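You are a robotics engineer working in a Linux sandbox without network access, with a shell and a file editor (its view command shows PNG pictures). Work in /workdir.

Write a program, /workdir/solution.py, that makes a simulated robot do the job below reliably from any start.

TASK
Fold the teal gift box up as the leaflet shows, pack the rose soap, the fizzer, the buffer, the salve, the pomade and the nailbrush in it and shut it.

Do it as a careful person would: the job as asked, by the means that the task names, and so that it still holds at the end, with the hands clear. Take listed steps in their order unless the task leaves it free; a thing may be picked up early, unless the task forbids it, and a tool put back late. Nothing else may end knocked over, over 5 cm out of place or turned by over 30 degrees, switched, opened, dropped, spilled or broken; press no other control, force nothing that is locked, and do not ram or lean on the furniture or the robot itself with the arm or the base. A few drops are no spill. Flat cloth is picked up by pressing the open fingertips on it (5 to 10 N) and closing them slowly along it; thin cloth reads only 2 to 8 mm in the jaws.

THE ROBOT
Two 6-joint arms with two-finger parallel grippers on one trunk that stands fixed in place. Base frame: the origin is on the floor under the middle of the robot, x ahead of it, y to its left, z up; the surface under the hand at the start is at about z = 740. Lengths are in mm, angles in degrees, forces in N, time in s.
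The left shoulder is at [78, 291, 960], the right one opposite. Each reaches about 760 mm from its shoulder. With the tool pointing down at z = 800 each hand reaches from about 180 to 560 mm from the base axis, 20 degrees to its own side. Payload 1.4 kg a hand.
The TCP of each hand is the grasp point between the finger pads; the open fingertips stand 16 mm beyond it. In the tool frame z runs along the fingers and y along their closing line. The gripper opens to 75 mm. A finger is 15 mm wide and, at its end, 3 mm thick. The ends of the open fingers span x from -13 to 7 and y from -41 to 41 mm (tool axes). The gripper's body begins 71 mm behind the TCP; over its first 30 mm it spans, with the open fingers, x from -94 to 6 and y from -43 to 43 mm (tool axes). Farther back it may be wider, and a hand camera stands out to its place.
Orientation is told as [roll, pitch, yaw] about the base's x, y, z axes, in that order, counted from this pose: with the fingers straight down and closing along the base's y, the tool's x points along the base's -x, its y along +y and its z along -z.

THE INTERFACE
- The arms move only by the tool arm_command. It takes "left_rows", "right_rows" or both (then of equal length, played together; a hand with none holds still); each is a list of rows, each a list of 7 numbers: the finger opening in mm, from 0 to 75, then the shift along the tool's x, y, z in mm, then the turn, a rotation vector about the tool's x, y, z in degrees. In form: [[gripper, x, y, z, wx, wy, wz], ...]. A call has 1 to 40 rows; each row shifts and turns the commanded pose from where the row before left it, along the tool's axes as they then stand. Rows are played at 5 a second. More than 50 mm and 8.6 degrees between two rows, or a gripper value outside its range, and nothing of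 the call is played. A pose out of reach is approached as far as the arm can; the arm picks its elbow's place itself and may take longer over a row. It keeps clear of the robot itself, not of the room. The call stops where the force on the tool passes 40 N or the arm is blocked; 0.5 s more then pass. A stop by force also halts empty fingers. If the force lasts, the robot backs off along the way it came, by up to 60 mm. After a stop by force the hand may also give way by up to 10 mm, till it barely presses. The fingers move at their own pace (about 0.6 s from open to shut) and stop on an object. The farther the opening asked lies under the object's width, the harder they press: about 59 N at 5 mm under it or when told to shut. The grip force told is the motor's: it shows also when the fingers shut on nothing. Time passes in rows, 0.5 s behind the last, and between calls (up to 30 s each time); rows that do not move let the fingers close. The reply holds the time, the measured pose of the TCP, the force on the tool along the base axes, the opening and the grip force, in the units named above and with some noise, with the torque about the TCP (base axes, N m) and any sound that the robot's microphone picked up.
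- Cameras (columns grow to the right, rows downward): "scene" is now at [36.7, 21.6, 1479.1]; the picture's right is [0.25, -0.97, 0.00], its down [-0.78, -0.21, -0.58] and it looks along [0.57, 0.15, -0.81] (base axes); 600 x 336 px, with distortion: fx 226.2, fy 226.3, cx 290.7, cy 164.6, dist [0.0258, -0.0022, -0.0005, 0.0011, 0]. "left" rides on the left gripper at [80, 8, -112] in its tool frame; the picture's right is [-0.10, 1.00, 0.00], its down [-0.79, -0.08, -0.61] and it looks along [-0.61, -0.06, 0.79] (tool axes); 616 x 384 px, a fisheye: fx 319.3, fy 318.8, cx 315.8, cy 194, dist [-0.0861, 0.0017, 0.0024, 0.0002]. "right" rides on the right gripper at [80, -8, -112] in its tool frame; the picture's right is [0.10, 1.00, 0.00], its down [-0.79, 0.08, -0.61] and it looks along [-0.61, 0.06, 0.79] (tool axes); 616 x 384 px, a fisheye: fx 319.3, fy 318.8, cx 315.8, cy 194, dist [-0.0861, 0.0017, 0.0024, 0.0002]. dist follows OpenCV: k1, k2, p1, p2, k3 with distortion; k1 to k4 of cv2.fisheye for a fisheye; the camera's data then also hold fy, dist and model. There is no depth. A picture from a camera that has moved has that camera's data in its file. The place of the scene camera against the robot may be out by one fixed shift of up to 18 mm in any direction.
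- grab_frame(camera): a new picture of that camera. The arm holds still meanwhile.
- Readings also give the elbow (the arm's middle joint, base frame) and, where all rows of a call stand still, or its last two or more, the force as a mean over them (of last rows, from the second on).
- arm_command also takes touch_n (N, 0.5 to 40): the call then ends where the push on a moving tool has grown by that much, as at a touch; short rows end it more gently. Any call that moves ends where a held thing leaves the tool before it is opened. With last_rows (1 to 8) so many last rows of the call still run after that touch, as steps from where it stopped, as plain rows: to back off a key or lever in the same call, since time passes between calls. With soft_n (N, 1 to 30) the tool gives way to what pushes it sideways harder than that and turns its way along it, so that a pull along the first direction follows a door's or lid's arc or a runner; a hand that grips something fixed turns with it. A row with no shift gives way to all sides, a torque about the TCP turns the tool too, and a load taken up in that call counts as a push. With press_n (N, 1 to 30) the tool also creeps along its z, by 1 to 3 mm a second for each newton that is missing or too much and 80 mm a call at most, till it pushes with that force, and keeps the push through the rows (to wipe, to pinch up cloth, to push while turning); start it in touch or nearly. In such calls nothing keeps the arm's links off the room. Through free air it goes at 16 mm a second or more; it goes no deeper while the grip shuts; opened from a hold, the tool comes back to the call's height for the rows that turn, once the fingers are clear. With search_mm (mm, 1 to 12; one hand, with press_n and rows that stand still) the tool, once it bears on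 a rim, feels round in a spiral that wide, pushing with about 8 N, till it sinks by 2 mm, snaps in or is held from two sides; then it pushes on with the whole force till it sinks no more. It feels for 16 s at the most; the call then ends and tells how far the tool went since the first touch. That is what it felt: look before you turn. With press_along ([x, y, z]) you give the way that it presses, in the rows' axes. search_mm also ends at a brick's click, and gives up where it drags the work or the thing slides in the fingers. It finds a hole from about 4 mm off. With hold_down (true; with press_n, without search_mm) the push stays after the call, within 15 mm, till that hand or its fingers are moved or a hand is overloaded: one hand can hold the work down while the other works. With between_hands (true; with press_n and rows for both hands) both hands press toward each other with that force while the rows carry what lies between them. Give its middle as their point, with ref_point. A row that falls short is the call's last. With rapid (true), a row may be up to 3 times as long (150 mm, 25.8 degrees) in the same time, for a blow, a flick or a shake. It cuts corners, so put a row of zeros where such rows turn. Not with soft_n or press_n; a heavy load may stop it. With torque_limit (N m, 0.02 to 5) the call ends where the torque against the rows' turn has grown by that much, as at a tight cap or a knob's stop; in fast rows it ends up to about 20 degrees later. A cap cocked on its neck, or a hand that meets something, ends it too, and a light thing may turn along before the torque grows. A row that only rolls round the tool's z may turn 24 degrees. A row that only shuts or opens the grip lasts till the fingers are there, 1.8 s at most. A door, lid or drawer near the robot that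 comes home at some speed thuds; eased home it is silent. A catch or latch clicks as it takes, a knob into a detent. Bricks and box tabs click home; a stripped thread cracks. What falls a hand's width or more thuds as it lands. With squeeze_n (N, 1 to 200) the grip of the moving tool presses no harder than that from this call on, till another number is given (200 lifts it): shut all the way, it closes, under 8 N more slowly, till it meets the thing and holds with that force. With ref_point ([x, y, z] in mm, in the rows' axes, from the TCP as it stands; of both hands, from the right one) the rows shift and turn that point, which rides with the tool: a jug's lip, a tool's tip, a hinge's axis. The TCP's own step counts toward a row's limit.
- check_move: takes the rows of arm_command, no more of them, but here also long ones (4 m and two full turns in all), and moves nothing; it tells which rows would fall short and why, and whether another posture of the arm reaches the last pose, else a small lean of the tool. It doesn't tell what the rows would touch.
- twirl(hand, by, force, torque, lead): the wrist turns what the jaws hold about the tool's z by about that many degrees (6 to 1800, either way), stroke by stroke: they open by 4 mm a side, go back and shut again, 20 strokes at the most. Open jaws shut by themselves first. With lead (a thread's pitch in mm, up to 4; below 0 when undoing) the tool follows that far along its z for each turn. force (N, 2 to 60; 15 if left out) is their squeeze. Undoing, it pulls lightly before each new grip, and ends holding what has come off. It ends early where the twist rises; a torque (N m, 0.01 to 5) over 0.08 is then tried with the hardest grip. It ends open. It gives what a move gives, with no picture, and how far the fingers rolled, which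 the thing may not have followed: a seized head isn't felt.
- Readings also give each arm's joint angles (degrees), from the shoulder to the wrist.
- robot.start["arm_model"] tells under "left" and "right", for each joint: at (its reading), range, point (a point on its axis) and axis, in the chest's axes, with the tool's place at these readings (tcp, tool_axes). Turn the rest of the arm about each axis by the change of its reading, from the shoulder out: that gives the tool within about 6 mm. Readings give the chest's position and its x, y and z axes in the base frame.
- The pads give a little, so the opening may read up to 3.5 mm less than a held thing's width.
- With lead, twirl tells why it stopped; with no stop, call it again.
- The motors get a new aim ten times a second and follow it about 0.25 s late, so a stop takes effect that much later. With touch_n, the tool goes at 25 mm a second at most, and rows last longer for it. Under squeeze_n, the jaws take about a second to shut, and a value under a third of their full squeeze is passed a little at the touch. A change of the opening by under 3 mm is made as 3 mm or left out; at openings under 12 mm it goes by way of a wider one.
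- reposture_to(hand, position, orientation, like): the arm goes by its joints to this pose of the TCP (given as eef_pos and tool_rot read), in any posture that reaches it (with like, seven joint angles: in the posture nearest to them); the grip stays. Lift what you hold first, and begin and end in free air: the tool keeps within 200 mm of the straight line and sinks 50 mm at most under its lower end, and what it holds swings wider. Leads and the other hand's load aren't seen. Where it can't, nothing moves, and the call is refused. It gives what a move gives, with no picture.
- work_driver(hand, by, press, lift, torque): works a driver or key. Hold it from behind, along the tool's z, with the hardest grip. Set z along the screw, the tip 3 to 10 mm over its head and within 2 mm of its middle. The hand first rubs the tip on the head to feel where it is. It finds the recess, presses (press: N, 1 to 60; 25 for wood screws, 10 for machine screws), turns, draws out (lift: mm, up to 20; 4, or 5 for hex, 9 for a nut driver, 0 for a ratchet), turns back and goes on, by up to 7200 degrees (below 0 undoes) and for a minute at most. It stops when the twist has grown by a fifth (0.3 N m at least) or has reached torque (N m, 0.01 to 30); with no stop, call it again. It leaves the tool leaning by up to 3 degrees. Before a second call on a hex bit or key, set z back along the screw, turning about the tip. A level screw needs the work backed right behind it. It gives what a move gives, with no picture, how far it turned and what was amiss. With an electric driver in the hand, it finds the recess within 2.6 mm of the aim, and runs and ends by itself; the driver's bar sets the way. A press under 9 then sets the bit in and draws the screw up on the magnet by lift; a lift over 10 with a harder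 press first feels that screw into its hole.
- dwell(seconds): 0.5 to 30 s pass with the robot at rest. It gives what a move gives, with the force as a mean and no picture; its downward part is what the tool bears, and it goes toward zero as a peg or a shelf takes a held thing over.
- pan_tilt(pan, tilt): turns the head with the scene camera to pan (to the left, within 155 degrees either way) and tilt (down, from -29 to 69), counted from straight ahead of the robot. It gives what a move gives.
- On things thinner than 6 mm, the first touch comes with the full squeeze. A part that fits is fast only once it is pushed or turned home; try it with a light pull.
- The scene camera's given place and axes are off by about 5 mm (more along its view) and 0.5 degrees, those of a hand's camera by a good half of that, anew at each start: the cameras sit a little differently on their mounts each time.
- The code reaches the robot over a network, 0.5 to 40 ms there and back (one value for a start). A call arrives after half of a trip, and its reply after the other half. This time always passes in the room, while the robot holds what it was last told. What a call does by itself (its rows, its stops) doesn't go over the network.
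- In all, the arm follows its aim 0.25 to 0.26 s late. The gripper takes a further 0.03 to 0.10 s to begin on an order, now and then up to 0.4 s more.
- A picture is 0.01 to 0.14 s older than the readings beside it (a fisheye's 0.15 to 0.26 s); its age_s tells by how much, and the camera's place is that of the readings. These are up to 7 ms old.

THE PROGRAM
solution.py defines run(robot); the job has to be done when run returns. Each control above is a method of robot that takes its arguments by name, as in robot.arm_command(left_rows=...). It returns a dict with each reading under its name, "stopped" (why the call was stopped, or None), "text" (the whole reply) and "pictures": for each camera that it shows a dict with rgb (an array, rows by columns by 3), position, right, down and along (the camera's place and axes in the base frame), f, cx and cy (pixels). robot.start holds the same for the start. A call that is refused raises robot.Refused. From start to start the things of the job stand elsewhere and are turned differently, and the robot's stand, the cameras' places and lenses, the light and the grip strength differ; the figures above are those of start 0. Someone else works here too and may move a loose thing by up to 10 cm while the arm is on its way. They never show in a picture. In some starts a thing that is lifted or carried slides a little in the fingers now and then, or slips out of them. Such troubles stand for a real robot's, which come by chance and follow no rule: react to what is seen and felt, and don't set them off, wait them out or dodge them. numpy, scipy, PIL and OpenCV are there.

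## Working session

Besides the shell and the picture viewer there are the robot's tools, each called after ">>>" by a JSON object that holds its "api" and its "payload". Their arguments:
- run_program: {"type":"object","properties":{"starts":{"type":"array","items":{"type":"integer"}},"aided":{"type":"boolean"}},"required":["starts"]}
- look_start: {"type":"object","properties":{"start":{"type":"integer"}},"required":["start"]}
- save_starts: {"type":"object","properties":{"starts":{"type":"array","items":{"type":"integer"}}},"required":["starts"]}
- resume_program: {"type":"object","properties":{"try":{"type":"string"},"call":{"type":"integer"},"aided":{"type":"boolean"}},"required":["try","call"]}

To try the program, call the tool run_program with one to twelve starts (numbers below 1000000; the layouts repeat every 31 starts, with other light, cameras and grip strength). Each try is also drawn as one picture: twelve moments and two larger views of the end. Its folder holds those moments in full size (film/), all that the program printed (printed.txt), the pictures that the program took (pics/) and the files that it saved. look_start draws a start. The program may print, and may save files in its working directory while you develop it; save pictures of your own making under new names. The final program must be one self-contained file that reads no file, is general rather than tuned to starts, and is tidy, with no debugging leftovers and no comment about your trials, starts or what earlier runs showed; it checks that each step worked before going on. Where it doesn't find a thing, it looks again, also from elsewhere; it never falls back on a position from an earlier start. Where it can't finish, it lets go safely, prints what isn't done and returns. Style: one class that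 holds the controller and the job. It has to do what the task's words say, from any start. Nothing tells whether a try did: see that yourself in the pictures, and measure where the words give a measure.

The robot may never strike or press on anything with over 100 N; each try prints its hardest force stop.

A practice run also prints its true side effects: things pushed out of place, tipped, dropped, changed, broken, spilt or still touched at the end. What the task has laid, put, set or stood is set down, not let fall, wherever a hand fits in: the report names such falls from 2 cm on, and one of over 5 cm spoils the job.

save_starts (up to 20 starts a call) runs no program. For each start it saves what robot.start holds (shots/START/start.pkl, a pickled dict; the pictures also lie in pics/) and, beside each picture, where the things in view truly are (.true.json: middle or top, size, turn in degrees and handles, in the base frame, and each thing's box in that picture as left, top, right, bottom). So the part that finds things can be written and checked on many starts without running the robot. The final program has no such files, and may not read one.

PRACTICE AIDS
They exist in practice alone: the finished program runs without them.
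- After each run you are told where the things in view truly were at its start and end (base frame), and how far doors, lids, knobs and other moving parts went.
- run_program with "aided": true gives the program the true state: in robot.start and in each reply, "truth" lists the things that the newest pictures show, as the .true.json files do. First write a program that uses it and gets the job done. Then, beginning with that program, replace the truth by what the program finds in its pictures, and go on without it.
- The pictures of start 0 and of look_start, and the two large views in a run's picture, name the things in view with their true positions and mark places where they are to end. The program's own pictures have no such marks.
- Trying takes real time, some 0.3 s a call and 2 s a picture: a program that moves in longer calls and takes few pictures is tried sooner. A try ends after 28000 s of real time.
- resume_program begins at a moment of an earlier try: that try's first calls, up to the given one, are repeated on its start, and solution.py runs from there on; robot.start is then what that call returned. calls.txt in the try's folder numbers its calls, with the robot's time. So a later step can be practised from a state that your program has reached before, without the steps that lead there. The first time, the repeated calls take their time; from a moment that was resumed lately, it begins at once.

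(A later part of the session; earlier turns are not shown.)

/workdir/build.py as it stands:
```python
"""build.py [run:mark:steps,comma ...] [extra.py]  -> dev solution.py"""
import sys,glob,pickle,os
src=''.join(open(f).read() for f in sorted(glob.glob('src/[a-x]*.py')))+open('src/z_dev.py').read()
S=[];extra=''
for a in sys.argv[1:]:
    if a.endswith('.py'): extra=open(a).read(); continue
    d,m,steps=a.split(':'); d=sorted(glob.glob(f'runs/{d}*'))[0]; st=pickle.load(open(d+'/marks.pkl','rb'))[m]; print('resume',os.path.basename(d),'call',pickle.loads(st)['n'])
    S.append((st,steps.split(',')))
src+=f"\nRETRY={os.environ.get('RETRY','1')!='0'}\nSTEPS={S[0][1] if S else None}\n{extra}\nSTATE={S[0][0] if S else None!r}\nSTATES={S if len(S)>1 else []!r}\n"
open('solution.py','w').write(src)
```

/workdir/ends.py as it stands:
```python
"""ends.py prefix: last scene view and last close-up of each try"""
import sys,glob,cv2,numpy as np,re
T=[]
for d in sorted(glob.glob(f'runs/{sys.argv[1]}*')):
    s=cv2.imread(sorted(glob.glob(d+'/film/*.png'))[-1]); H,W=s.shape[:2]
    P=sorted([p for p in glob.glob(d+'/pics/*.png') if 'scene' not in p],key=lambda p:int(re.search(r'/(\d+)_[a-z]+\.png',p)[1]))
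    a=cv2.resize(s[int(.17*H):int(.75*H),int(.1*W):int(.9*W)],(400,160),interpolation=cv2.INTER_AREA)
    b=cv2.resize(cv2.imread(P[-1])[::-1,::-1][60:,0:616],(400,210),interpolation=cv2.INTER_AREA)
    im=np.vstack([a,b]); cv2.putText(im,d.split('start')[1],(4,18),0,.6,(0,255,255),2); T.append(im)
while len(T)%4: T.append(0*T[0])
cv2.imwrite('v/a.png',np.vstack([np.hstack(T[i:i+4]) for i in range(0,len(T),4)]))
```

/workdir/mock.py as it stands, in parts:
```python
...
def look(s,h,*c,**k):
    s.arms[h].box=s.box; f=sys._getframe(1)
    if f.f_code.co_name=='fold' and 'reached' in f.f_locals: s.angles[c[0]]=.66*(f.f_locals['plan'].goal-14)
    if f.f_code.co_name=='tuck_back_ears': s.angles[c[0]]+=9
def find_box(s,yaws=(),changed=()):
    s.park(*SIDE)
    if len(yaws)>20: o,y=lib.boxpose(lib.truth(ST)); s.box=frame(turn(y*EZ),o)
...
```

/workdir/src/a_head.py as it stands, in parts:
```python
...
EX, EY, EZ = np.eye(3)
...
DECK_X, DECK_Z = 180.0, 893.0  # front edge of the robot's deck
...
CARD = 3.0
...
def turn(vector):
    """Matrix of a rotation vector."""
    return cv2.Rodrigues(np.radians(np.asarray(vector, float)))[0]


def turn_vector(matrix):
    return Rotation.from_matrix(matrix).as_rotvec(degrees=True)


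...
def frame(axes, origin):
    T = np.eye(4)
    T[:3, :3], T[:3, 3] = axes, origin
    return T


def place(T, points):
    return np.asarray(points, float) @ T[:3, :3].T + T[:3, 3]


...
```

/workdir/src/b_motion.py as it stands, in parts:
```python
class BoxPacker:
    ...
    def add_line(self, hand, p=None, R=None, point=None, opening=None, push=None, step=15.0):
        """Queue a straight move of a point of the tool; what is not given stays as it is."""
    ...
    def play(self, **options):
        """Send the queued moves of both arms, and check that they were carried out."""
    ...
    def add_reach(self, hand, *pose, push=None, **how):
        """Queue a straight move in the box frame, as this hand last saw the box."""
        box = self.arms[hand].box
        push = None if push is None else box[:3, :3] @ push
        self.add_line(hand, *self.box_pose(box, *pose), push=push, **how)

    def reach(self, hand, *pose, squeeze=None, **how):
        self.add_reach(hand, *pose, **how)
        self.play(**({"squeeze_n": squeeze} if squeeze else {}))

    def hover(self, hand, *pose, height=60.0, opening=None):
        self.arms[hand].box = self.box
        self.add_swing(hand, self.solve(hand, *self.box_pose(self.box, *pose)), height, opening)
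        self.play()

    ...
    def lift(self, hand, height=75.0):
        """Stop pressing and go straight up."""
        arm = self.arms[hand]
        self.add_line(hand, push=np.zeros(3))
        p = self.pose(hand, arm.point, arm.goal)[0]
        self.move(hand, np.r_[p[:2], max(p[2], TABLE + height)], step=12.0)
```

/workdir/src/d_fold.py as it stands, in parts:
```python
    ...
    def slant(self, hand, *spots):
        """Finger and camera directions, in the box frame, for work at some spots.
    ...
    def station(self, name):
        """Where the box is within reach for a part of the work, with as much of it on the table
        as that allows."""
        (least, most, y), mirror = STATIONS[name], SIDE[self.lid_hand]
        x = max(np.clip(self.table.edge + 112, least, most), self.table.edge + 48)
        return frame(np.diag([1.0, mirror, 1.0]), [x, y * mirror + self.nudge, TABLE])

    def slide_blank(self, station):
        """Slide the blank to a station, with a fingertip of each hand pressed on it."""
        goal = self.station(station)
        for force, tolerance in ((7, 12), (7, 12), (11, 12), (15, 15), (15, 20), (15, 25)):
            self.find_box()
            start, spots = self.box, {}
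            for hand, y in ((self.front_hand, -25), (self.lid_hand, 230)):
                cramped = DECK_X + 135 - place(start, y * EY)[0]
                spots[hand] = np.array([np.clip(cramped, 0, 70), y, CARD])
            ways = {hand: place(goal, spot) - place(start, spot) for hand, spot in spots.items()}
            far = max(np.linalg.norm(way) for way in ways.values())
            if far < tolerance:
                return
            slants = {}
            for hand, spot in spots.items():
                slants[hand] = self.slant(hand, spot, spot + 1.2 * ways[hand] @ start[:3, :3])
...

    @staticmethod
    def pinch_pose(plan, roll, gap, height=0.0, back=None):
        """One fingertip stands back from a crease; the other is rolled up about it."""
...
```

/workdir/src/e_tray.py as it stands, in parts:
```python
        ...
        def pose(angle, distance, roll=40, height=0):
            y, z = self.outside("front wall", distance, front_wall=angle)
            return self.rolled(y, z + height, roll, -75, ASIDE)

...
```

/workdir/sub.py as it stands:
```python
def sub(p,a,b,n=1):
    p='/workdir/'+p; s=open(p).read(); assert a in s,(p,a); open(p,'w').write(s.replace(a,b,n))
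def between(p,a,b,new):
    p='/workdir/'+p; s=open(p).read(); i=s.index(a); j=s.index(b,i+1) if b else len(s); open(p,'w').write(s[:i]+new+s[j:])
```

```bash
cd /workdir && cat > /tmp/e.py <<'E'
s=open('src/d_fold.py').read()
a,b=s.index('    def slide_blank'),s.index('    @staticmethod\n    def pinch_pose')
s=s[:a]+'''    def drag(self, spots, goal, force, far):
        """Lead the pressed fingertips toward a pose of the box, pulling harder where they lag.

        They go a little beyond it, because they slip on the card.
        """
        start = self.box
        twist = turn_vector(goal[:3, :3] @ start[:3, :3].T)
        for hand, spot in spots.items():
            first = self.pose(hand, q=self.arms[hand].goal)[0] - place(start, spot)
            way = place(goal, spot) - place(start, spot)
            self.add_line(hand, push=force * (0.33 * way / max(np.linalg.norm(way), 15) - EZ))
            for t in np.linspace(0, 1.12 + 4 / far, int(far / 8) + 3)[1:]:
                middle = start[:3, 3] * (1 - t) + goal[:3, 3] * t
                box = frame(turn(twist * t) @ start[:3, :3], middle)
                self.add_line(hand, place(box, spot) + first)
        self.play()
        for _ in range(3):
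            for hand, arm in self.arms.items():
                lag = np.clip(self.pose(hand, q=arm.goal)[0] - self.pose(hand)[0], -25, 25)
                self.add_line(hand, push=arm.push + lag * [0.08, 0.08, 0], step=1.5)
            self.play()
        for hand in spots:
            self.add_line(hand, self.pose(hand)[0] + 3 * EZ, push=0 * EZ)
        self.play()
        self.box = goal

    def slide_blank(self, station):
        """Slide the blank to a station, with a fingertip of each hand pressed on it."""
        goal = self.station(station)
        for force, tolerance in ((7, 12), (7, 12), (11, 14), (15, 17), (15, 20), (7, 25)):
            self.find_box()
            spots, ends, slants = {}, {}, {}
            for hand, y in ((self.front_hand, -25), (self.lid_hand, 230)):
                cramped = DECK_X + 135 - place(self.box, y * EY)[0]
                spots[hand] = np.array([np.clip(cramped, 0, 70), y, CARD])
                ends[hand] = place(np.linalg.inv(self.box) @ goal, spots[hand])
            far = max(np.linalg.norm(ends[hand] - spot) for hand, spot in spots.items())
            if far < tolerance:
                return
            for hand, spot in spots.items():
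                slants[hand] = self.slant(hand, spot, 1.2 * ends[hand] - 0.2 * spot)
                self.hover(hand, spot + 70 * EZ, *slants[hand], opening=0.0)
            for hand, spot in spots.items():
                self.look(hand)
                self.reach(hand, spot + 4 * EZ, *slants[hand], step=10.0)
            for hand, spot in spots.items():
                self.add_reach(hand, spot, *slants[hand], push=-force * EZ, step=1.6)
            self.play()
            self.drag(spots, goal, force, far)
            for hand in spots:
                self.lift(hand)
        raise RuntimeError("the blank does not slide into place")

'''+s[b:]
open('src/d_fold.py','w').write(s)
E
python3 /tmp/e.py && python3 build.py && for s in 9 30; do (N=0 python3 mock.py $s > /tmp/m$s) & done; wait; grep -hE "FAIL|calls" /tmp/m9 /tmp/m30 | cut -c1-200
cat > x6.py <<'E'
def slides(d):
    for s in ('far wall','near wall','ears','near wall','far wall','inner wall'):
        print('\n== to',s,d.station(s)[:2,3]); d.slide_blank(s)
E
python3 build.py 109_start349:far_wall:slides 101_start333:far_wall:slides 100_start285:far_wall:slides x6.py
```

```text
calls 718 time 1377 warnings 22
calls 627 time 1217 warnings 22
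resume 109_start349 call 202
resume 101_start333 call 196
resume 100_start285 call 272
```

```bash
cd /workdir && cat > /tmp/e.py <<'E'
from sub import sub
f='src/d_fold.py'
sub(f,'''    def drag(self, spots, goal, force, far):
        """Lead the pressed fingertips toward a pose of the box, pulling harder where they lag.

        They go a little beyond it, because they slip on the card.
        """
        start = self.box
''','''    def drag(self, spots, start, goal, force, far):
        """Lead the pressed fingertips from one pose of the box to another; pull harder if they lag.

        They go a little beyond the goal, because they slip on the card.
        """
''')
sub(f,"spots, ends, slants = {}, {}, {}","start, spots, ends, slants = self.box, {}, {}, {}")
sub(f,"place(self.box, y * EY)[0]","place(start, y * EY)[0]")
sub(f,"np.linalg.inv(self.box) @ goal, spots","np.linalg.inv(start) @ goal, spots")
sub(f,"self.drag(spots, goal,","self.drag(spots, start, goal,")
E
PYTHONPATH=. python3 /tmp/e.py; python3 build.py; N=0 python3 mock.py 8 | grep -E "FAIL|calls" | cut -c1-200; python3 build.py 109_start349:far_wall:slides 101_start333:far_wall:slides 100_start285:far_wall:slides x6.py
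```

```text
calls 626 time 1203 warnings 20
resume 109_start349 call 202
resume 101_start333 call 196
resume 100_start285 call 272
```

>>> {"api": "resume_program", "payload": {"try": "109_start349", "call": 202, "aided": true}}

```text
start 349: the program ran to its end; ended at 646 s after 138 calls; force stops 0; side effects: none; picture: runs/110_start349/film.png
truly, at the start (base frame, mm): teal gift box middle [361.0, -159.0, 741.0], turned 12.0 degrees; rose soap middle [417.0, -534.0, 750.0], turned -49.0 degrees; teal gift box inside top [360.0, -157.0, 743.0], turned 12.0 degrees; fizzer middle [477.0, -420.0, 750.0], turned 103.0 degrees; buffer middle [576.0, 133.0, 750.0], turned 14.0 degrees; salve middle [292.0, -421.0, 749.0], turned -53.0 degrees; pomade middle [491.0, 120.0, 749.0], turned 1.0 degrees; nailbrush middle [370.0, 280.0, 750.0], turned -53.0 degrees; teal gift box lid flap middle [300.0, 139.0, 741.0], turned to 0.0 degrees (shut 90.0, open 0.0); teal gift box left front ear middle [264.0, -288.0, 741.0], turned to -0.0 degrees (shut 90.0, open 0.0); teal gift box inner wall middle [393.0, -317.0, 741.0], turned to -0.0 degrees (shut 90.0, open 0.0); teal gift box wall top middle [388.0, -290.0, 741.0], turned to -0.0 degrees (shut 90.0, open 0.0); teal gift box right lid wing middle [427.0, 70.0, 741.0], turned to 0.0 degrees (shut 90.0, open 0.0); teal gift box lid middle [319.0, 44.0, 741.0], turned to -0.0 degrees (shut 90.0, open 0.0); teal gift box front wall middle [382.0, -263.0, 741.0], turned to -0.0 degrees (shut 90.0, open 0.0); teal gift box left side middle [242.0, -183.0, 741.0], turned to 0.0 degrees (shut 90.0, open 0.0)
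truly, at the end (base frame, mm): teal gift box middle [372.0, -18.0, 742.0], turned 0.0 degrees; rose soap middle [417.0, -534.0, 750.0], turned -49.0 degrees; teal gift box inside top [372.0, -16.0, 743.0], turned 0.0 degrees; fizzer middle [477.0, -420.0, 750.0], turned 103.0 degrees; buffer middle [510.0, 389.0, 750.0], turned -1.0 degrees; salve middle [397.0, -388.0, 749.0], turned -23.0 degrees; pomade middle [436.0, 362.0, 749.0], turned 30.0 degrees; nailbrush middle [520.0, 312.0, 750.0], turned -1.0 degrees; teal gift box lid flap middle [371.0, 286.0, 742.0], turned to 0.0 degrees (shut 90.0, open 0.0); teal gift box left lid wing middle [261.0, 192.0, 742.0], turned to 0.1 degrees (shut 90.0, open 0.0); teal gift box lid middle [371.0, 189.0, 741.0], turned to 0.0 degrees (shut 90.0, open 0.0); teal gift box inner wall middle [373.0, -179.0, 742.0], turned to 0.0 degrees (shut 90.0, open 0.0)
truly, parts that move: teal gift box lid flap turns from 90 (shut) to 0 (open) degrees: 0 at the start, 0 to 0 on the way, 0 at the end; teal gift box left front ear turns from 90 (shut) to 0 (open) degrees: -0 at the start, -0 to -0 on the way, 0 at the end; teal gift box inner wall turns from 90 (shut) to 0 (open) degrees: -0 at the start, -0 to -0 on the way, 0 at the end; teal gift box wall top turns from 90 (shut) to 0 (open) degrees: -0 at the start, -0 to -0 on the way, 0 at the end; teal gift box right lid wing turns from 90 (shut) to 0 (open) degrees: 0 at the start, 0 to 0 on the way, 0 at the end; teal gift box lid turns from 90 (shut) to 0 (open) degrees: -0 at the start, -0 to -0 on the way, 0 at the end; teal gift box front wall turns from 90 (shut) to 0 (open) degrees: -0 at the start, -0 to -0 on the way, 0 at the end; teal gift box left side turns from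 90 (shut) to 0 (open) degrees: 0 at the start, 0 to 0 on the way, 0 at the end
DONE
```

>>> {"api": "resume_program", "payload": {"try": "101_start333", "call": 196, "aided": true}}

```text
start 333: the program ran to its end; ended at 707 s after 178 calls; force stops 0; side effects: none; picture: runs/111_start333/film.png
truly, at the start (base frame, mm): teal gift box middle [322.0, -19.0, 741.0], turned -17.0 degrees; rose soap middle [451.0, -259.0, 750.0], turned -160.0 degrees; teal gift box inside top [322.0, -17.0, 743.0], turned -17.0 degrees; fizzer middle [342.0, -286.0, 750.0], turned 41.0 degrees; buffer middle [554.0, 273.0, 750.0], turned 144.0 degrees; salve middle [539.0, -29.0, 749.0], turned -43.0 degrees; pomade middle [429.0, 356.0, 749.0], turned -35.0 degrees; nailbrush middle [518.0, 419.0, 750.0], turned -116.0 degrees; teal gift box lid middle [383.0, 179.0, 741.0], turned to 0.0 degrees (shut 90.0, open 0.0); teal gift box front wall middle [291.0, -120.0, 741.0], turned to -0.0 degrees (shut 90.0, open 0.0); teal gift box wall top middle [283.0, -147.0, 741.0], turned to -0.0 degrees (shut 90.0, open 0.0); teal gift box left lid wing middle [278.0, 215.0, 741.0], turned to 0.0 degrees (shut 90.0, open 0.0); teal gift box back wall middle [353.0, 83.0, 741.0], turned to -0.0 degrees (shut 90.0, open 0.0); teal gift box inner wall middle [274.0, -173.0, 741.0], turned to 0.0 degrees (shut 90.0, open 0.0); teal gift box lid flap middle [411.0, 272.0, 741.0], turned to 0.0 degrees (shut 90.0, open 0.0); teal gift box right front ear middle [406.0, -157.0, 741.0], turned to -0.0 degrees (shut 90.0, open 0.0)
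truly, at the end (base frame, mm): teal gift box middle [382.0, -3.0, 742.0], turned 0.0 degrees; rose soap middle [441.0, -322.0, 750.0], turned -161.0 degrees; teal gift box inside top [382.0, -1.0, 743.0], turned 0.0 degrees; fizzer middle [342.0, -286.0, 750.0], turned 41.0 degrees; buffer middle [328.0, 407.0, 750.0], turned -150.0 degrees; salve middle [528.0, -254.0, 749.0], turned -73.0 degrees; pomade middle [411.0, 378.0, 749.0], turned -35.0 degrees; nailbrush middle [518.0, 419.0, 750.0], turned -116.0 degrees; teal gift box lid flap middle [382.0, 301.0, 742.0], turned to 0.0 degrees (shut 90.0, open 0.0); teal gift box left lid wing middle [271.0, 208.0, 742.0], turned to 0.1 degrees (shut 90.0, open 0.0); teal gift box lid middle [382.0, 204.0, 741.0], turned to 0.0 degrees (shut 90.0, open 0.0); teal gift box inner wall middle [381.0, -165.0, 742.0], turned to -0.0 degrees (shut 90.0, open 0.0)
truly, parts that move: teal gift box lid turns from 90 (shut) to 0 (open) degrees: 0 at the start, 0 to 0 on the way, 0 at the end; teal gift box front wall turns from 90 (shut) to 0 (open) degrees: -0 at the start, -0 to -0 on the way, 0 at the end; teal gift box wall top turns from 90 (shut) to 0 (open) degrees: -0 at the start, -0 to -0 on the way, -0 at the end; teal gift box left lid wing turns from 90 (shut) to 0 (open) degrees: 0 at the start, 0 to 0.1 on the way, 0.1 at the end; teal gift box back wall turns from 90 (shut) to 0 (open) degrees: -0 at the start, -0 to -0 on the way, -0 at the end; teal gift box inner wall turns from 90 (shut) to 0 (open) degrees: 0 at the start, 0 to 0 on the way, -0 at the end; teal gift box lid flap turns from 90 (shut) to 0 (open) degrees: 0 at the start, 0 to 0 on the way, 0 at the end; teal gift box right front ear turns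 from 90 (shut) to 0 (open) degrees: -0 at the start, -0 to -0 on the way, 0 at the end
DONE
```

>>> {"api": "resume_program", "payload": {"try": "100_start285", "call": 272, "aided": true}}

```text
start 285: the program ran to its end; ended at 827 s after 178 calls; force stops 0; side effects: none; picture: runs/112_start285/film.png
truly, at the start (base frame, mm): teal gift box middle [511.0, -13.0, 741.0], turned 39.0 degrees; rose soap middle [574.0, -257.0, 750.0], turned -83.0 degrees; teal gift box inside top [510.0, -11.0, 743.0], turned 39.0 degrees; fizzer middle [617.0, -390.0, 750.0], turned 33.0 degrees; buffer middle [708.0, 405.0, 750.0], turned -138.0 degrees; salve middle [491.0, -360.0, 749.0], turned 77.0 degrees; pomade middle [430.0, 360.0, 749.0], turned -123.0 degrees; nailbrush middle [607.0, 370.0, 750.0], turned -174.0 degrees; teal gift box lid middle [382.0, 149.0, 741.0], turned to -0.0 degrees (shut 90.0, open 0.0); teal gift box lid flap middle [322.0, 225.0, 741.0], turned to 0.0 degrees (shut 90.0, open 0.0); teal gift box left side middle [417.0, -88.0, 741.0], turned to 0.0 degrees (shut 90.0, open 0.0); teal gift box left lid wing middle [293.0, 83.0, 741.0], turned to 0.0 degrees (shut 90.0, open 0.0); teal gift box right lid wing middle [466.0, 221.0, 741.0], turned to 0.0 degrees (shut 90.0, open 0.0); teal gift box left front ear middle [484.0, -172.0, 741.0], turned to -0.0 degrees (shut 90.0, open 0.0); teal gift box back wall middle [445.0, 70.0, 741.0], turned to -0.0 degrees (shut 90.0, open 0.0); teal gift box left back ear middle [351.0, -5.0, 741.0], turned to 0.0 degrees (shut 90.0, open 0.0)
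truly, at the end (base frame, mm): teal gift box middle [448.0, -11.0, 742.0], turned 0.0 degrees; rose soap middle [530.0, -285.0, 750.0], turned -90.0 degrees; teal gift box inside top [448.0, -9.0, 743.0], turned 0.0 degrees; fizzer middle [453.0, -284.0, 750.0], turned 0.0 degrees; buffer middle [373.0, 427.0, 750.0], turned -90.0 degrees; salve middle [491.0, -360.0, 749.0], turned 77.0 degrees; pomade middle [430.0, 360.0, 749.0], turned -123.0 degrees; nailbrush middle [521.0, 377.0, 750.0], turned -180.0 degrees; teal gift box lid flap middle [448.0, 293.0, 742.0], turned to 0.0 degrees (shut 90.0, open 0.0); teal gift box left lid wing middle [337.0, 200.0, 742.0], turned to 0.1 degrees (shut 90.0, open 0.0); teal gift box lid middle [448.0, 196.0, 741.0], turned to 0.0 degrees (shut 90.0, open 0.0)
truly, parts that move: teal gift box lid turns from 90 (shut) to 0 (open) degrees: -0 at the start, -0 to -0 on the way, 0 at the end; teal gift box lid flap turns from 90 (shut) to 0 (open) degrees: 0 at the start, 0 to 0 on the way, 0 at the end; teal gift box left side turns from 90 (shut) to 0 (open) degrees: 0 at the start, 0 to 0 on the way, 0 at the end; teal gift box left lid wing turns from 90 (shut) to 0 (open) degrees: 0 at the start, 0 to 0.1 on the way, 0.1 at the end; teal gift box right lid wing turns from 90 (shut) to 0 (open) degrees: 0 at the start, 0 to 0.1 on the way, 0.1 at the end; teal gift box left front ear turns from 90 (shut) to 0 (open) degrees: -0 at the start, -0 to -0 on the way, 0 at the end; teal gift box back wall turns from 90 (shut) to 0 (open) degrees: -0 at the start, -0 to -0 on the way, -0 at the end; teal gift box left back ear turns from 90 (shut) to 0 (open) degrees: 0 at the start, 0 to 0 on the way, 0 at the end
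DONE
```

```bash
cd /workdir && for r in $(ls runs | tail -3); do echo $r; grep -oE "F[0-9]+,-?[0-9]+/-?[0-9]+|MISHAP.*|== to.*" runs/$r/trace.txt | tr '\n' ' '; echo; done
```

```text
110_start349
== to far wall [372. -44.] F372,-153/12 F376,-48/3 == to near wall [410. -40.] F376,-48/3 F417,-38/1 == to ears [375. -10.] F417,-38/1 F377,-10/1 == to near wall [410. -40.] F377,-10/1 F414,-38/1 == to far wall [372. -44.] F414,-38/1 F369,-44/1 == to inner wall [380. -10.] F369,-44/1 F382,-11/1 
111_start333
== to far wall [372. -44.] F320,-28/-17 F348,-43/-8 F354,-43/-6 F361,-43/-5 == to near wall [410. -40.] F361,-43/-5 F402,-41/-3 == to ears [375. -10.] F402,-41/-3 F375,-9/-1 == to near wall [410. -40.] F375,-9/-1 F407,-37/-0 == to far wall [372. -44.] F407,-37/-0 F372,-42/1 == to inner wall [380. -10.] F372,-42/1 F380,-12/0 
112_start285
== to far wall [382. -44.] F508,-9/39 F439,-45/15 F402,-44/7 F385,-46/2 == to near wall [439.5 -40. ] F385,-46/2 F445,-40/0 == to ears [386. -10.] F444,-39/0 F387,-9/1 == to near wall [439.5 -40. ] F387,-9/1 F439,-38/0 == to far wall [382. -44.] F439,-38/0 F379,-43/-0 == to inner wall [439.5 -10. ] F379,-43/-0 F444,-8/0 
```

```bash
cd /workdir; rm -rf bak_108; cp -r src bak_112; python3 build.py; cat > tk.py <<'E'
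"""tk.py prefix: finger path in tuck_flap"""
import sys,re,glob
for D in sorted(glob.glob(f'runs/{sys.argv[1]}*')):
    t=open(D+'/trace.txt').read()
    if '== shut' not in t: continue
    for part in re.split(r'MISHAP',t[t.index('== shut'):]):
        m=re.search(r'look \d+ (\w) q([\d.]+) lid~(\d+)\(0\) flap~(\d+)',part)
        if not m: continue
        fr=[r for r in re.findall(r'tuck_flap (\w) at \S+ (\S+) (\S+) e',part) if r[0]==m[1]][3:]
        print(D[-3:],m[2],m[3],m[4],'|',' '.join('%s/%s'%(r[1][1:],r[2]) for r in fr[6:16]))
E
python3 tk.py 109; grep -E "square_rim|click" runs/109_start371/trace.txt | cut -c1-70 | grep -E "F \S+ \S+ -[0-9]{2}|click"; python3 ends.py 109
```

```text
343 0.83 65 53 | 67/91 66/91 67/66
346 0.93 64 54 | 68/94 67/94 70/62
350 0.90 66 53 | 66/94 65/93 65/92 68/62
354 0.91 65 54 | 69/61
356 0.88 63 55 | 69/91 68/93 66/93 70/60
359 0.89 65 56 | 70/66
364 0.87 64 52 | 69/89 68/93 67/93 65/94 69/60
366 0.75 60 64 | 71/90 70/91 69/91 69/91 68/92 67/92 70/61
368 0.87 65 53 | 68/64
369 0.94 66 54 | 71/89 70/92 69/92 67/93 70/61
371 0.89 65 53 | 68/89 67/91 70/68 63/94 69/64
  !! 722 heard: click, click | stops so far: 1, the hardest at 40 N
 . 736 square_rim r at -2 -77 51 e -2 1 1 F 0 1 -18 g0/0 f27 
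 . 737 square_rim r at -5 -77 49 e -4 1 -1 F 0 0 -24 g0/0 f28 
 . 738 square_rim r at -6 -77 47 e -5 1 -3 F -0 -0 -28 g0/0 f28 
 . 739 square_rim r at -7 -76 45 e -7 2 -5 F -0 -1 -30 g0/0 f28 
 . 1147 square_rim r at -1 -77 54 e -0 1 4 F 0 2 -11 g0/0 f0 
 . 1148 square_rim r at -0 -76 53 e -0 1 3 F 0 1 -20 g0/0 f0 
 . 1149 square_rim r at -3 -77 51 e -2 1 1 F -0 1 -26 g0/0 f0 
 . 1150 square_rim r at -4 -77 49 e -3 1 -0 F -0 1 -31 g0/0 f0 
 . 1151 square_rim r at -5 -76 47 e -4 2 -3 F -1 0 -32 g0/0 f0 
```

View /workdir/v/a.png

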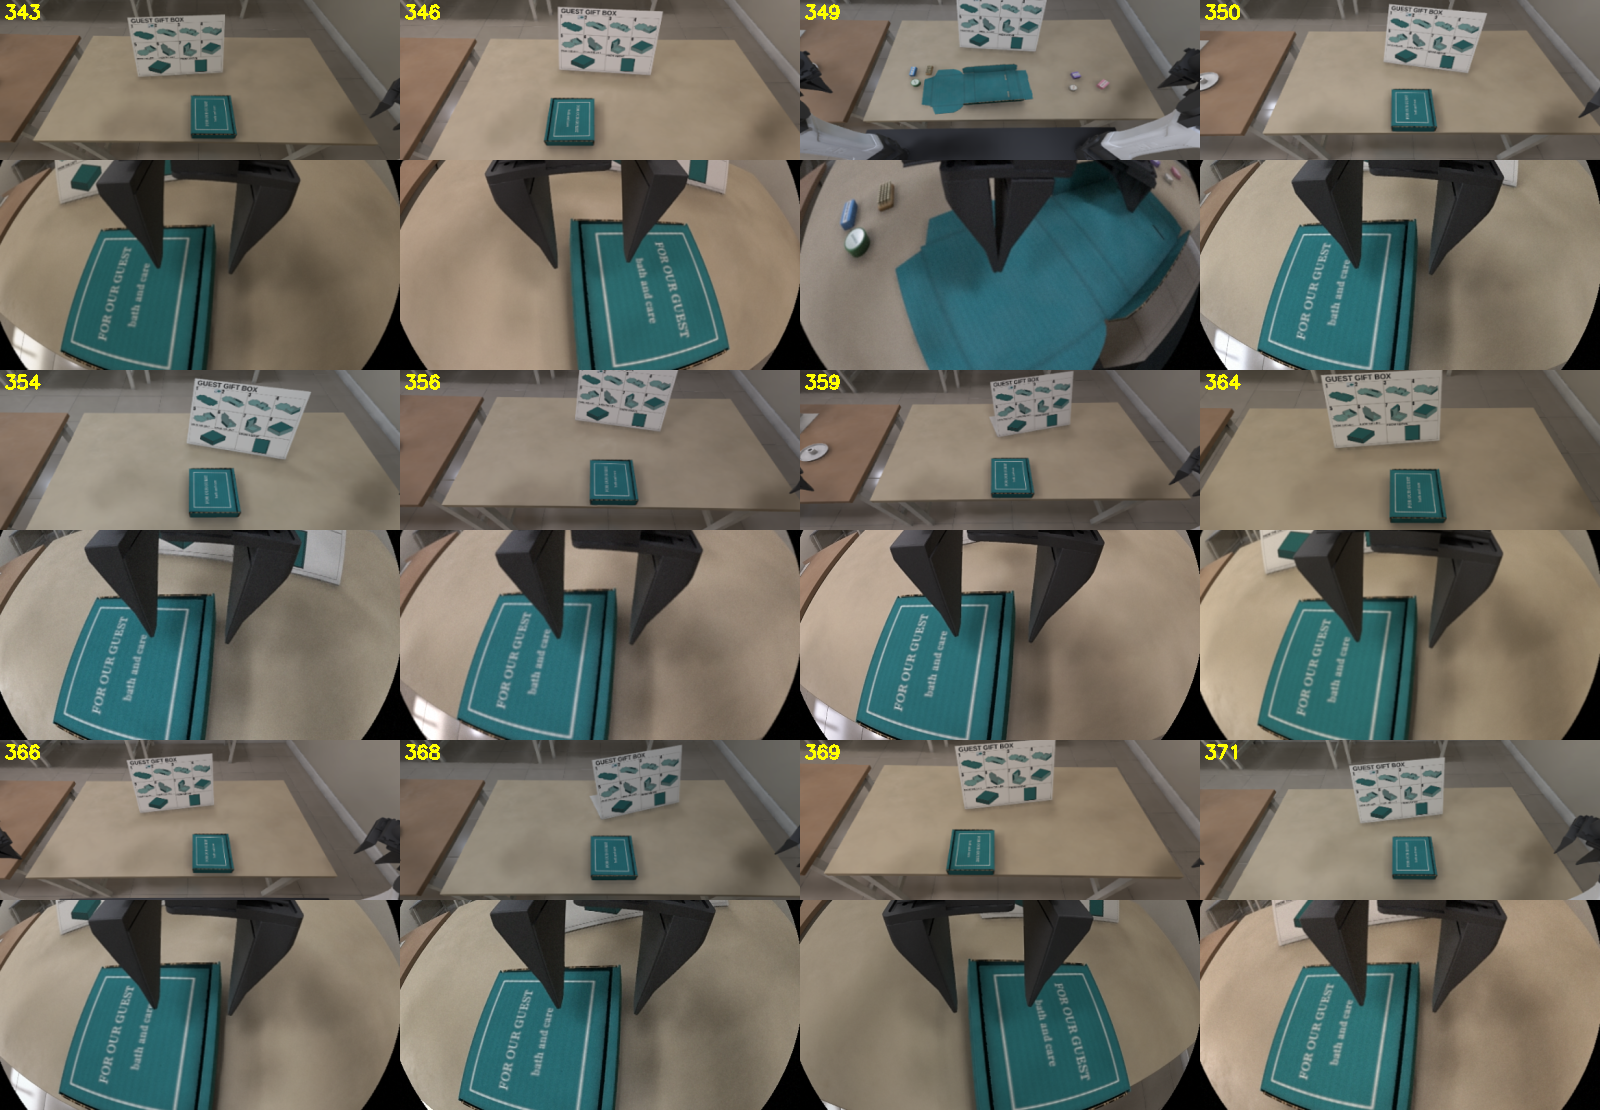

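```bash
cd /workdir && cat final.sh && wc -l src/*.py && ls && ls runs 2>/dev/null | tail -20
```

```text
#!/bin/bash
cd /workdir && cat src/[a-x]*.py > solution.py && python3 -m py_compile solution.py && awk 'length>100{print FILENAME": "FNR": "$0}' solution.py; wc -l solution.py
   490 src/a_head.py
   124 src/a_items.py
   288 src/b_motion.py
   214 src/c_sight.py
   277 src/d_fold.py
   353 src/e_tray.py
   301 src/f_items.py
    71 src/g_job.py
   136 src/z_dev.py
  2254 total
__pycache__
af.py
ai.py
ai2.py
al.py
bak_087
bak_088
bak_089
bak_091
bak_092
bak_094
bak_100
bak_112
build.py
cal31.pkl
cal_by_layout.pkl
calb0.pkl
calb13.pkl
calb31.pkl
calb4.pkl
cals.pkl
cals.py
cam.py
cc.py
dev
e0.py
e1.py
e2.py
e3_rise.py
e4.py
e5.py
e6.py
e7.py
ed.py
eg.py
eg2.py
ends.py
ev.py
ev36_0.pkl
ev36_1.pkl
evc.py
final.sh
fl.py
flatfit.py
fo.py
fs.py
hg.py
hg2.py
hg3.py
hg4.py
items_data.py
jumps.py
jumps2.py
last.sh
le.py
lib.py
log.pkl
lt.py
mk.sh
mkfeed.py
mock.py
mont.py
mx.py
pics
r9.py
rc.py
rch.py
replay.py
ri.py
rk.py
runs
shots
sight.pkl
slides.pkl
solution.py
src
start0
sub.py
sv.py
t1.py
t10.py
t11.py
t12.py
t13.py
t14.py
t15.py
t16.py
t17.py
t18.py
t19.py
t2.py
t20.py
t21.py
t22.py
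t23.py
t24.py
t25.py
t26.py
t27.py
t28.py
t29.py
t2b.py
t3.py
t30.py
t31.py
t32.py
t33.py
t34.py
t35.py
t35b.py
t36.py
t37.py
t38.py
t39.py
t3b.py
t4.py
t5.py
t6.py
t7.py
t8.py
t9.py
tc.py
tk.py
tr.py
v
v1.py
v2.py
v3.py
vf.py
vl.py
wr.py
x1.py
x2.py
x3.py
x4.py
x5.py
x6.py
104_start340
105_start312
106_start312
107_start312
108_start312
109_start343
109_start346
109_start349
109_start350
109_start354
109_start356
109_start359
109_start364
109_start366
109_start368
109_start369
109_start371
110_start349
111_start333
112_start285
```

```bash
cd /workdir && cat src/g_job.py && cat src/z_dev.py
```

```text
    # --------------------------------------------------------------------- job

    def release(self, hand):
        """Stop pressing, open wide about the lower fingertip and draw back along the fingers."""
        self.move(hand, push=0 * EZ)
        p, R = self.pose(hand)
        gap, lower = self.opening(hand), np.clip(-5 * R[2, 1], -1, 1) * EY / 2
        if gap > 1.5 and p[2] < TABLE + 65:
            p = p + R @ lower * gap
            wide = 32.0 if self.locked and hand == self.front_hand else 70.0
            for gap in np.linspace(gap, max(gap, wide), 6)[1:]:
                self.add_line(hand, p, R, TIP + lower * gap, gap)
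            self.play()
        p = self.pose(hand, q=self.arms[hand].goal)[0]
        self.move(hand, p - max(TABLE + 65 - p[2], 30) * R[:, 2], R, TIP, step=8.0)

    def let_go(self):
        """Stop pressing and gripping, and take both hands out of the way."""
        for hand in SIDE:
            self.abandon(hand)
        if self.load:
            with suppress(RuntimeError):
                self.put_back()
        for hand in sorted(SIDE, key=lambda hand: -self.pose(hand)[0][2]):
            with suppress(RuntimeError):
                self.release(hand)
        with suppress(RuntimeError):
            self.park(*SIDE)

    def attempt(self, name, step):
        """Do a step; after a mishap let go, find the box again and start the step anew."""
        self.worked, self.nudge = set(), 0.0
        for tried in range(9):
            try:
                if tried and self.table:
                    self.find_box(changed=list(self.worked))
                step()
                return True
            except Exception as mishap:  # whatever went wrong, the hands must come clear
                print(f"Could not {name}: {mishap}")
                self.let_go()
        return False

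    def steps(self):
        """The job in the order of the leaflet."""
        return [
            ("calibrate the arms", self.calibrate),
            ("make room for the blank", self.clear_table),
            ("fold the far wall", partial(self.fold_side_wall, "far wall")),
            ("fold the near wall", partial(self.fold_side_wall, "near wall")),
            ("fold the ears", self.fold_ears),
            ("crease the inner wall", self.crease_inner_wall),
            ("lock the front wall", self.fold_front),
            ("fold the wings and the flap", self.fold_lid_edges),
            ("raise the back wall", self.raise_back_wall),
            ("pack the box", self.pack),
            ("shut the lid", self.shut),
        ]

    def run(self):
        steps = self.steps()
        while steps and self.attempt(*steps[0]):
            steps.pop(0)
        if steps:
            print("Not done:", ", ".join(name for name, _ in steps))
        else:
            print("The box is folded, packed and shut.")


def run(robot):
    BoxPacker(robot).run()


import pickle, os, sys, time, traceback
np.set_printoptions(precision=1, suppress=True, linewidth=200)
TRUE = {'left side':'near wall','right side':'far wall','wall top':'rim','lid flap':'flap','left lid wing':'near wing','right lid wing':'far wing'}
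QUIET=False
class Spy:
    def __init__(s, r, n): s.r=r; s.start=r.start; s.Refused=r.Refused; s.n=n; s.log=[]; s.seen={}; s.new={}; s.things={}
    def __getattr__(s, k):
        def f(**a):
            o=getattr(s.r,k)(**a); s.n+=1; s.log.append((s.n,k,a,{**o,'pictures':{c:{**p,'rgb':cv2.imencode('.jpg',np.uint8(p['rgb']),[1,97,cv2.IMWRITE_JPEG_SAMPLING_FACTOR,cv2.IMWRITE_JPEG_SAMPLING_FACTOR_444])[1]} for c,p in o['pictures'].items()} if k=='grab_frame' else {}}))
            ex=[l for l in o['text'].split('\n') if not l.startswith(('time','left_','right_','chest','head','left joints','right joints'))]
            if k=='arm_command' and 'left the tool' in o['text']: print('L',end='')
            elif k in('arm_command','dwell') and [l for l in ex if not l.startswith('stops so far')]: print('  !!',s.n,' | '.join(ex)[:260])
            for t in o.get('truth',[]):
                n=t['name'][14:]; n=TRUE.get(n,n).replace('left','near').replace('right','far')
                if 'now' in t and abs(s.seen.get(n,0)-t['now'])>1.4: s.seen[n]=t['now']; s.new[n]='%.0f'%t['now']
                if 'teal' not in t['name'] and 'centre' in t: s.things[t['name']]=t
                if t['name']=='teal gift box':
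                    b=np.array([*t['centre'][:2],t['yaw'],t['tilt']])
                    if abs(b-s.seen.get('box',0)).max()>1.5: s.seen['box']=b; s.new['box']='%g,%g,y%g,t%g'%tuple(b)
            return o
        return f
    def news(s):
        o=' '.join(f'{k}={v}' for k,v in s.new.items()); s.new={}; return o
class Dev(BoxPacker):
    def force(self, hand):
        """The push at the tool's working point, from how far each joint trails its command."""
        arm = self.arms[hand]
        q = self.joints(hand) + arm.bend
        p, R, places, axes = forward_kinematics(hand, q)
        levers = np.cross(axes, p + R @ arm.point - places) / 1000
        lag = np.degrees(levers) / (JOINT_STIFFNESS * JOINT_FRICTION)[:, None]
        return np.linalg.pinv(lag) @ ((inverse_kinematics(hand, *arm.command) - q) / JOINT_FRICTION)

    def play(s, **o):
        hs=[h for h,a in s.arms.items() if a.queue]
        try: super().play(**o)
        finally:
            f=sys._getframe(1)
            while f.f_code.co_name in('move','reach','hover','lift','settle'): f=f.f_back
            for h in hs:
                a=s.arms[h]
                if not QUIET and a.box is not None and f.f_code.co_name not in('park','feel_command','calibrate_arm','slide_blank'):
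                    B=a.box[:3,:3].T; r=lambda v:' '.join('%.0f'%x for x in v)
                    if 'roll' in f.f_locals and f.f_code.co_name in('bend_over','pry'):
                        e=B@(s.pose(h,a.point)[0]-s.pose(h,a.point,a.goal)[0]); print('[%.0f g%.0f f%.0f e%s %s]'%(f.f_locals['roll'],s.opening(h),s.reading[h+'_finger_force'],r(e),' '.join(v for k,v in s.robot.new.items() if k!='box')),end=''); s.robot.new={k:v for k,v in s.robot.new.items() if k=='box'}; continue
                    if f.f_code.co_name in('pinch','pry','bend_over','fold'): continue
                    print(' .',s.robot.n,f.f_code.co_name+('%.0f'%f.f_locals['now'] if 'now' in f.f_locals else ''),h[0],'at',r(s.in_box(h)),'e',r(B@(s.pose(h,a.point)[0]-s.pose(h,a.point,a.goal)[0])),'F',r(B@s.force(h)),'g%.0f/%.0f f%.0f'%(s.opening(h),a.opening,s.reading[h+'_finger_force']),s.robot.news())
    def scan_creases(s,*a):
        s.fit=BoxPacker.scan_creases(*a); return s.fit
    def let_go(s):
        s.mishap(sys.exc_info()[1]); super().let_go()
    def look(s,h,*c,**k):
        s.fit=None; keep(s,str(s.robot.n))
        try: return super().look(h,*c,**k)
        finally:
            f=s.fit
            if f and not QUIET: print(' look',s.robot.n,h[0],'q%.2f'%f.quality,*['%s~%.0f'%(n,f.angles[n])+'(%.0f)'%s.robot.seen.get(n,0) for n in c],s.robot.news())
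            elif f and QUIET==1.5 and (c or f.quality<.8): print('',*['%.0f(%.0f)'%(f.angles[n],s.robot.seen.get(n,0)) for n in c],end='' if f.quality>.8 else '@%dq%.2f'%(s.robot.n,f.quality))
    def find_box(s,*a,**k):
        keep(s,str(s.robot.n))
        try: super().find_box(*a,**k); s.off=s.box[:2,3]-s.robot.seen.get('box',s.box[:2,3])[:2]
        finally: print(' F%.0f,%.0f/%.0f'%(*s.box[:2,3],np.degrees(np.arctan2(s.box[1,0],s.box[0,0])))+('' if s.fit.quality>.85 else '@%dq%.2f'%(s.robot.n,s.fit.quality)),end='')
    def miss(s,i):
        t=s.robot.things.get(i.name)
        if not t: return '%s@%.0f,%.0f/%.0f'%(i.name[:3],*i.spot,i.yaw)
        m=90 if i.length==i.width else 180
        return '%s%+.0f%+.0f'%(i.name[:3],*(i.spot-t['centre'][:2]-s.off))+('' if i.round else '/%.0f'%((i.yaw-t['yaw']+m/2)%m-m/2))+(' TILT%d'%t['tilt'] if t['tilt']>5 else '')
    off=0
    def mishap(s,e): print('\n MISHAP',s.robot.n,str(e)[:90],[(f.name,f.lineno) for f in traceback.extract_tb(e.__traceback__)[1:] if f.name not in('play','reach','move')][-4:]); MISHAPS.append((s.robot.n,[f.name for f in traceback.extract_tb(e.__traceback__) if f.name not in('play','reach','move','look','grip')][-1]+': '+re.sub(r'stopped in row.*limit','force',str(e))[:24]))
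    def find_items(s,*a):
        keep(s,str(s.robot.n)); m=super().find_items(*a)
        print(' items',s.robot.n,'edge%.0f'%s.table.edge,*[s.miss(i) if i not in m else i.name+' MISSING' for i in s.items if not i.packed])
        return m
    def inspect(s,h,i):
        keep(s,str(s.robot.n))
        try: super().inspect(h,i)
        finally:
            if QUIET is not True: print(' [%d %s %.2f'%(s.robot.n,h[0],LAST[0]),s.miss(i),end=']')
    def touch_down(s,h,*a):
        z=super().touch_down(h,*a)
        if QUIET is not True: print(' z%+.0f'%z,end='')
        return z
    def take(s,h,i,p):
        try: super().take(h,i,p)
        finally:
            if QUIET is not True: print(' p%.0f g%.0f/%d f%.0f'%(np.degrees(np.arcsin(-p.take.R[2,0])),s.opening(h),p.span,s.reading[h+'_finger_force']),end='')
    def give(s,*a):
        try: super().give(*a)
        finally:
            if QUIET is not True: print()
    def rake(s,h,i): print(' RAKE',i.name,i.spot); super().rake(h,i)
    def calibrate_arm(s,h):
        ok=super().calibrate_arm(h); s.misfit=LSQ[0]; print(' cal',ok,(len(s.misfit)-21)//6,'%.1f'%np.mean(s.misfit**2),s.arms[h].cal[[3,6]],end=''); return ok
marks={}; MISHAPS=[]
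LAST=[0]; fit_item0=fit_item
def fit_item(*a):
    r=fit_item0(*a); LAST[0]=r[0]; return r
LSQ=[np.zeros(21)]; lsq0=least_squares
def least_squares(*a,**k):
    r=lsq0(*a,**k); LSQ[0]=r.fun; return r
NAMES='calibrate clear_table far_wall near_wall ears inner front lid_edges back_wall pack shut'.split()
def keep(d,name): marks[name]=pickle.dumps({**{k:v for k,v in d.__dict__.items() if k not in('robot','fit','misfit')},'n':d.robot.n,'items':[SimpleNamespace(**vars(i)) for i in d.items]})
def restore(d,st):
    for h,a in st.pop('arms',{}).items(): d.arms[h].__dict__.update(a.__dict__)
    if 'items' in st:
        for i,o in zip(d.items,st.pop('items')):
            i.__dict__.update({k:v for k,v in vars(o).items() if k in('spot','yaw','packed','seat')})
            if i.packed and not hasattr(i,'seat'): i.seat=place(np.linalg.inv(st['box']),[*i.spot,TABLE])
    d.__dict__.update(st)
def run(robot):
    import contextlib
    if 'mock' in vars(type(robot)) or SHOW: return run0(robot)
    with open('trace.txt','w') as f, contextlib.redirect_stdout(f): run0(robot)
    print(*END,'; '.join('%d %s'%m for m in MISHAPS[:8]))
END=[]; SHOW=False; STATES=[]
def run0(robot):
    global STATE,STEPS
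    if STATES: STATE,STEPS=min(STATES,key=lambda e:abs(pickle.loads(e[0])['reading']['time']-robot.start['time'])+abs(np.subtract(pickle.loads(e[0])['reading']['left_eef_pos'],robot.start['left_eef_pos'])).sum())
    st=pickle.loads(STATE) if STATE else {'n':0}
    spy=Spy(robot,st.pop('n')); d=Dev(spy); restore(d,st)
    try:
        S=dict(zip(NAMES,[f for _,f in d.steps()])); names=STEPS or list(S)
        if names[-1].endswith('+'): names=names[:-1]+list(S)[list(S).index(names[-1][:-1]):]
        for name in names:
            print('\n==',name,spy.n,end='')
            keep(d,name)
            r=(d.attempt(name,S[name]) if RETRY else S[name]()) if name in S else getattr(d,name)() if hasattr(d,name) else globals()[name](d)
            assert r is not False,'gave up'
        keep(d,'end'); print('== end',spy.n); END.append('DONE')
    except Exception as e:
        END.append('FAILED in %s %d %r'%(name,spy.n,e)); print('\nFAILED',spy.n,repr(e),[(f.name,f.lineno) for f in traceback.extract_tb(e.__traceback__)[1:]])
    print('mishaps',MISHAPS)
    print('last',{k:(round(v) if k!='box' else v) for k,v in spy.seen.items()})
    if 'mock' not in vars(type(robot)): pickle.dump(marks,open('marks.pkl','wb')); pickle.dump((robot.start,spy.log),open('log.pkl','wb'))
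```

```bash
cd /workdir && python3 build.py && N=0 python3 mock.py 30 | grep -E "FAIL|calls"
```

```text
calls 627 time 1217 warnings 22
```

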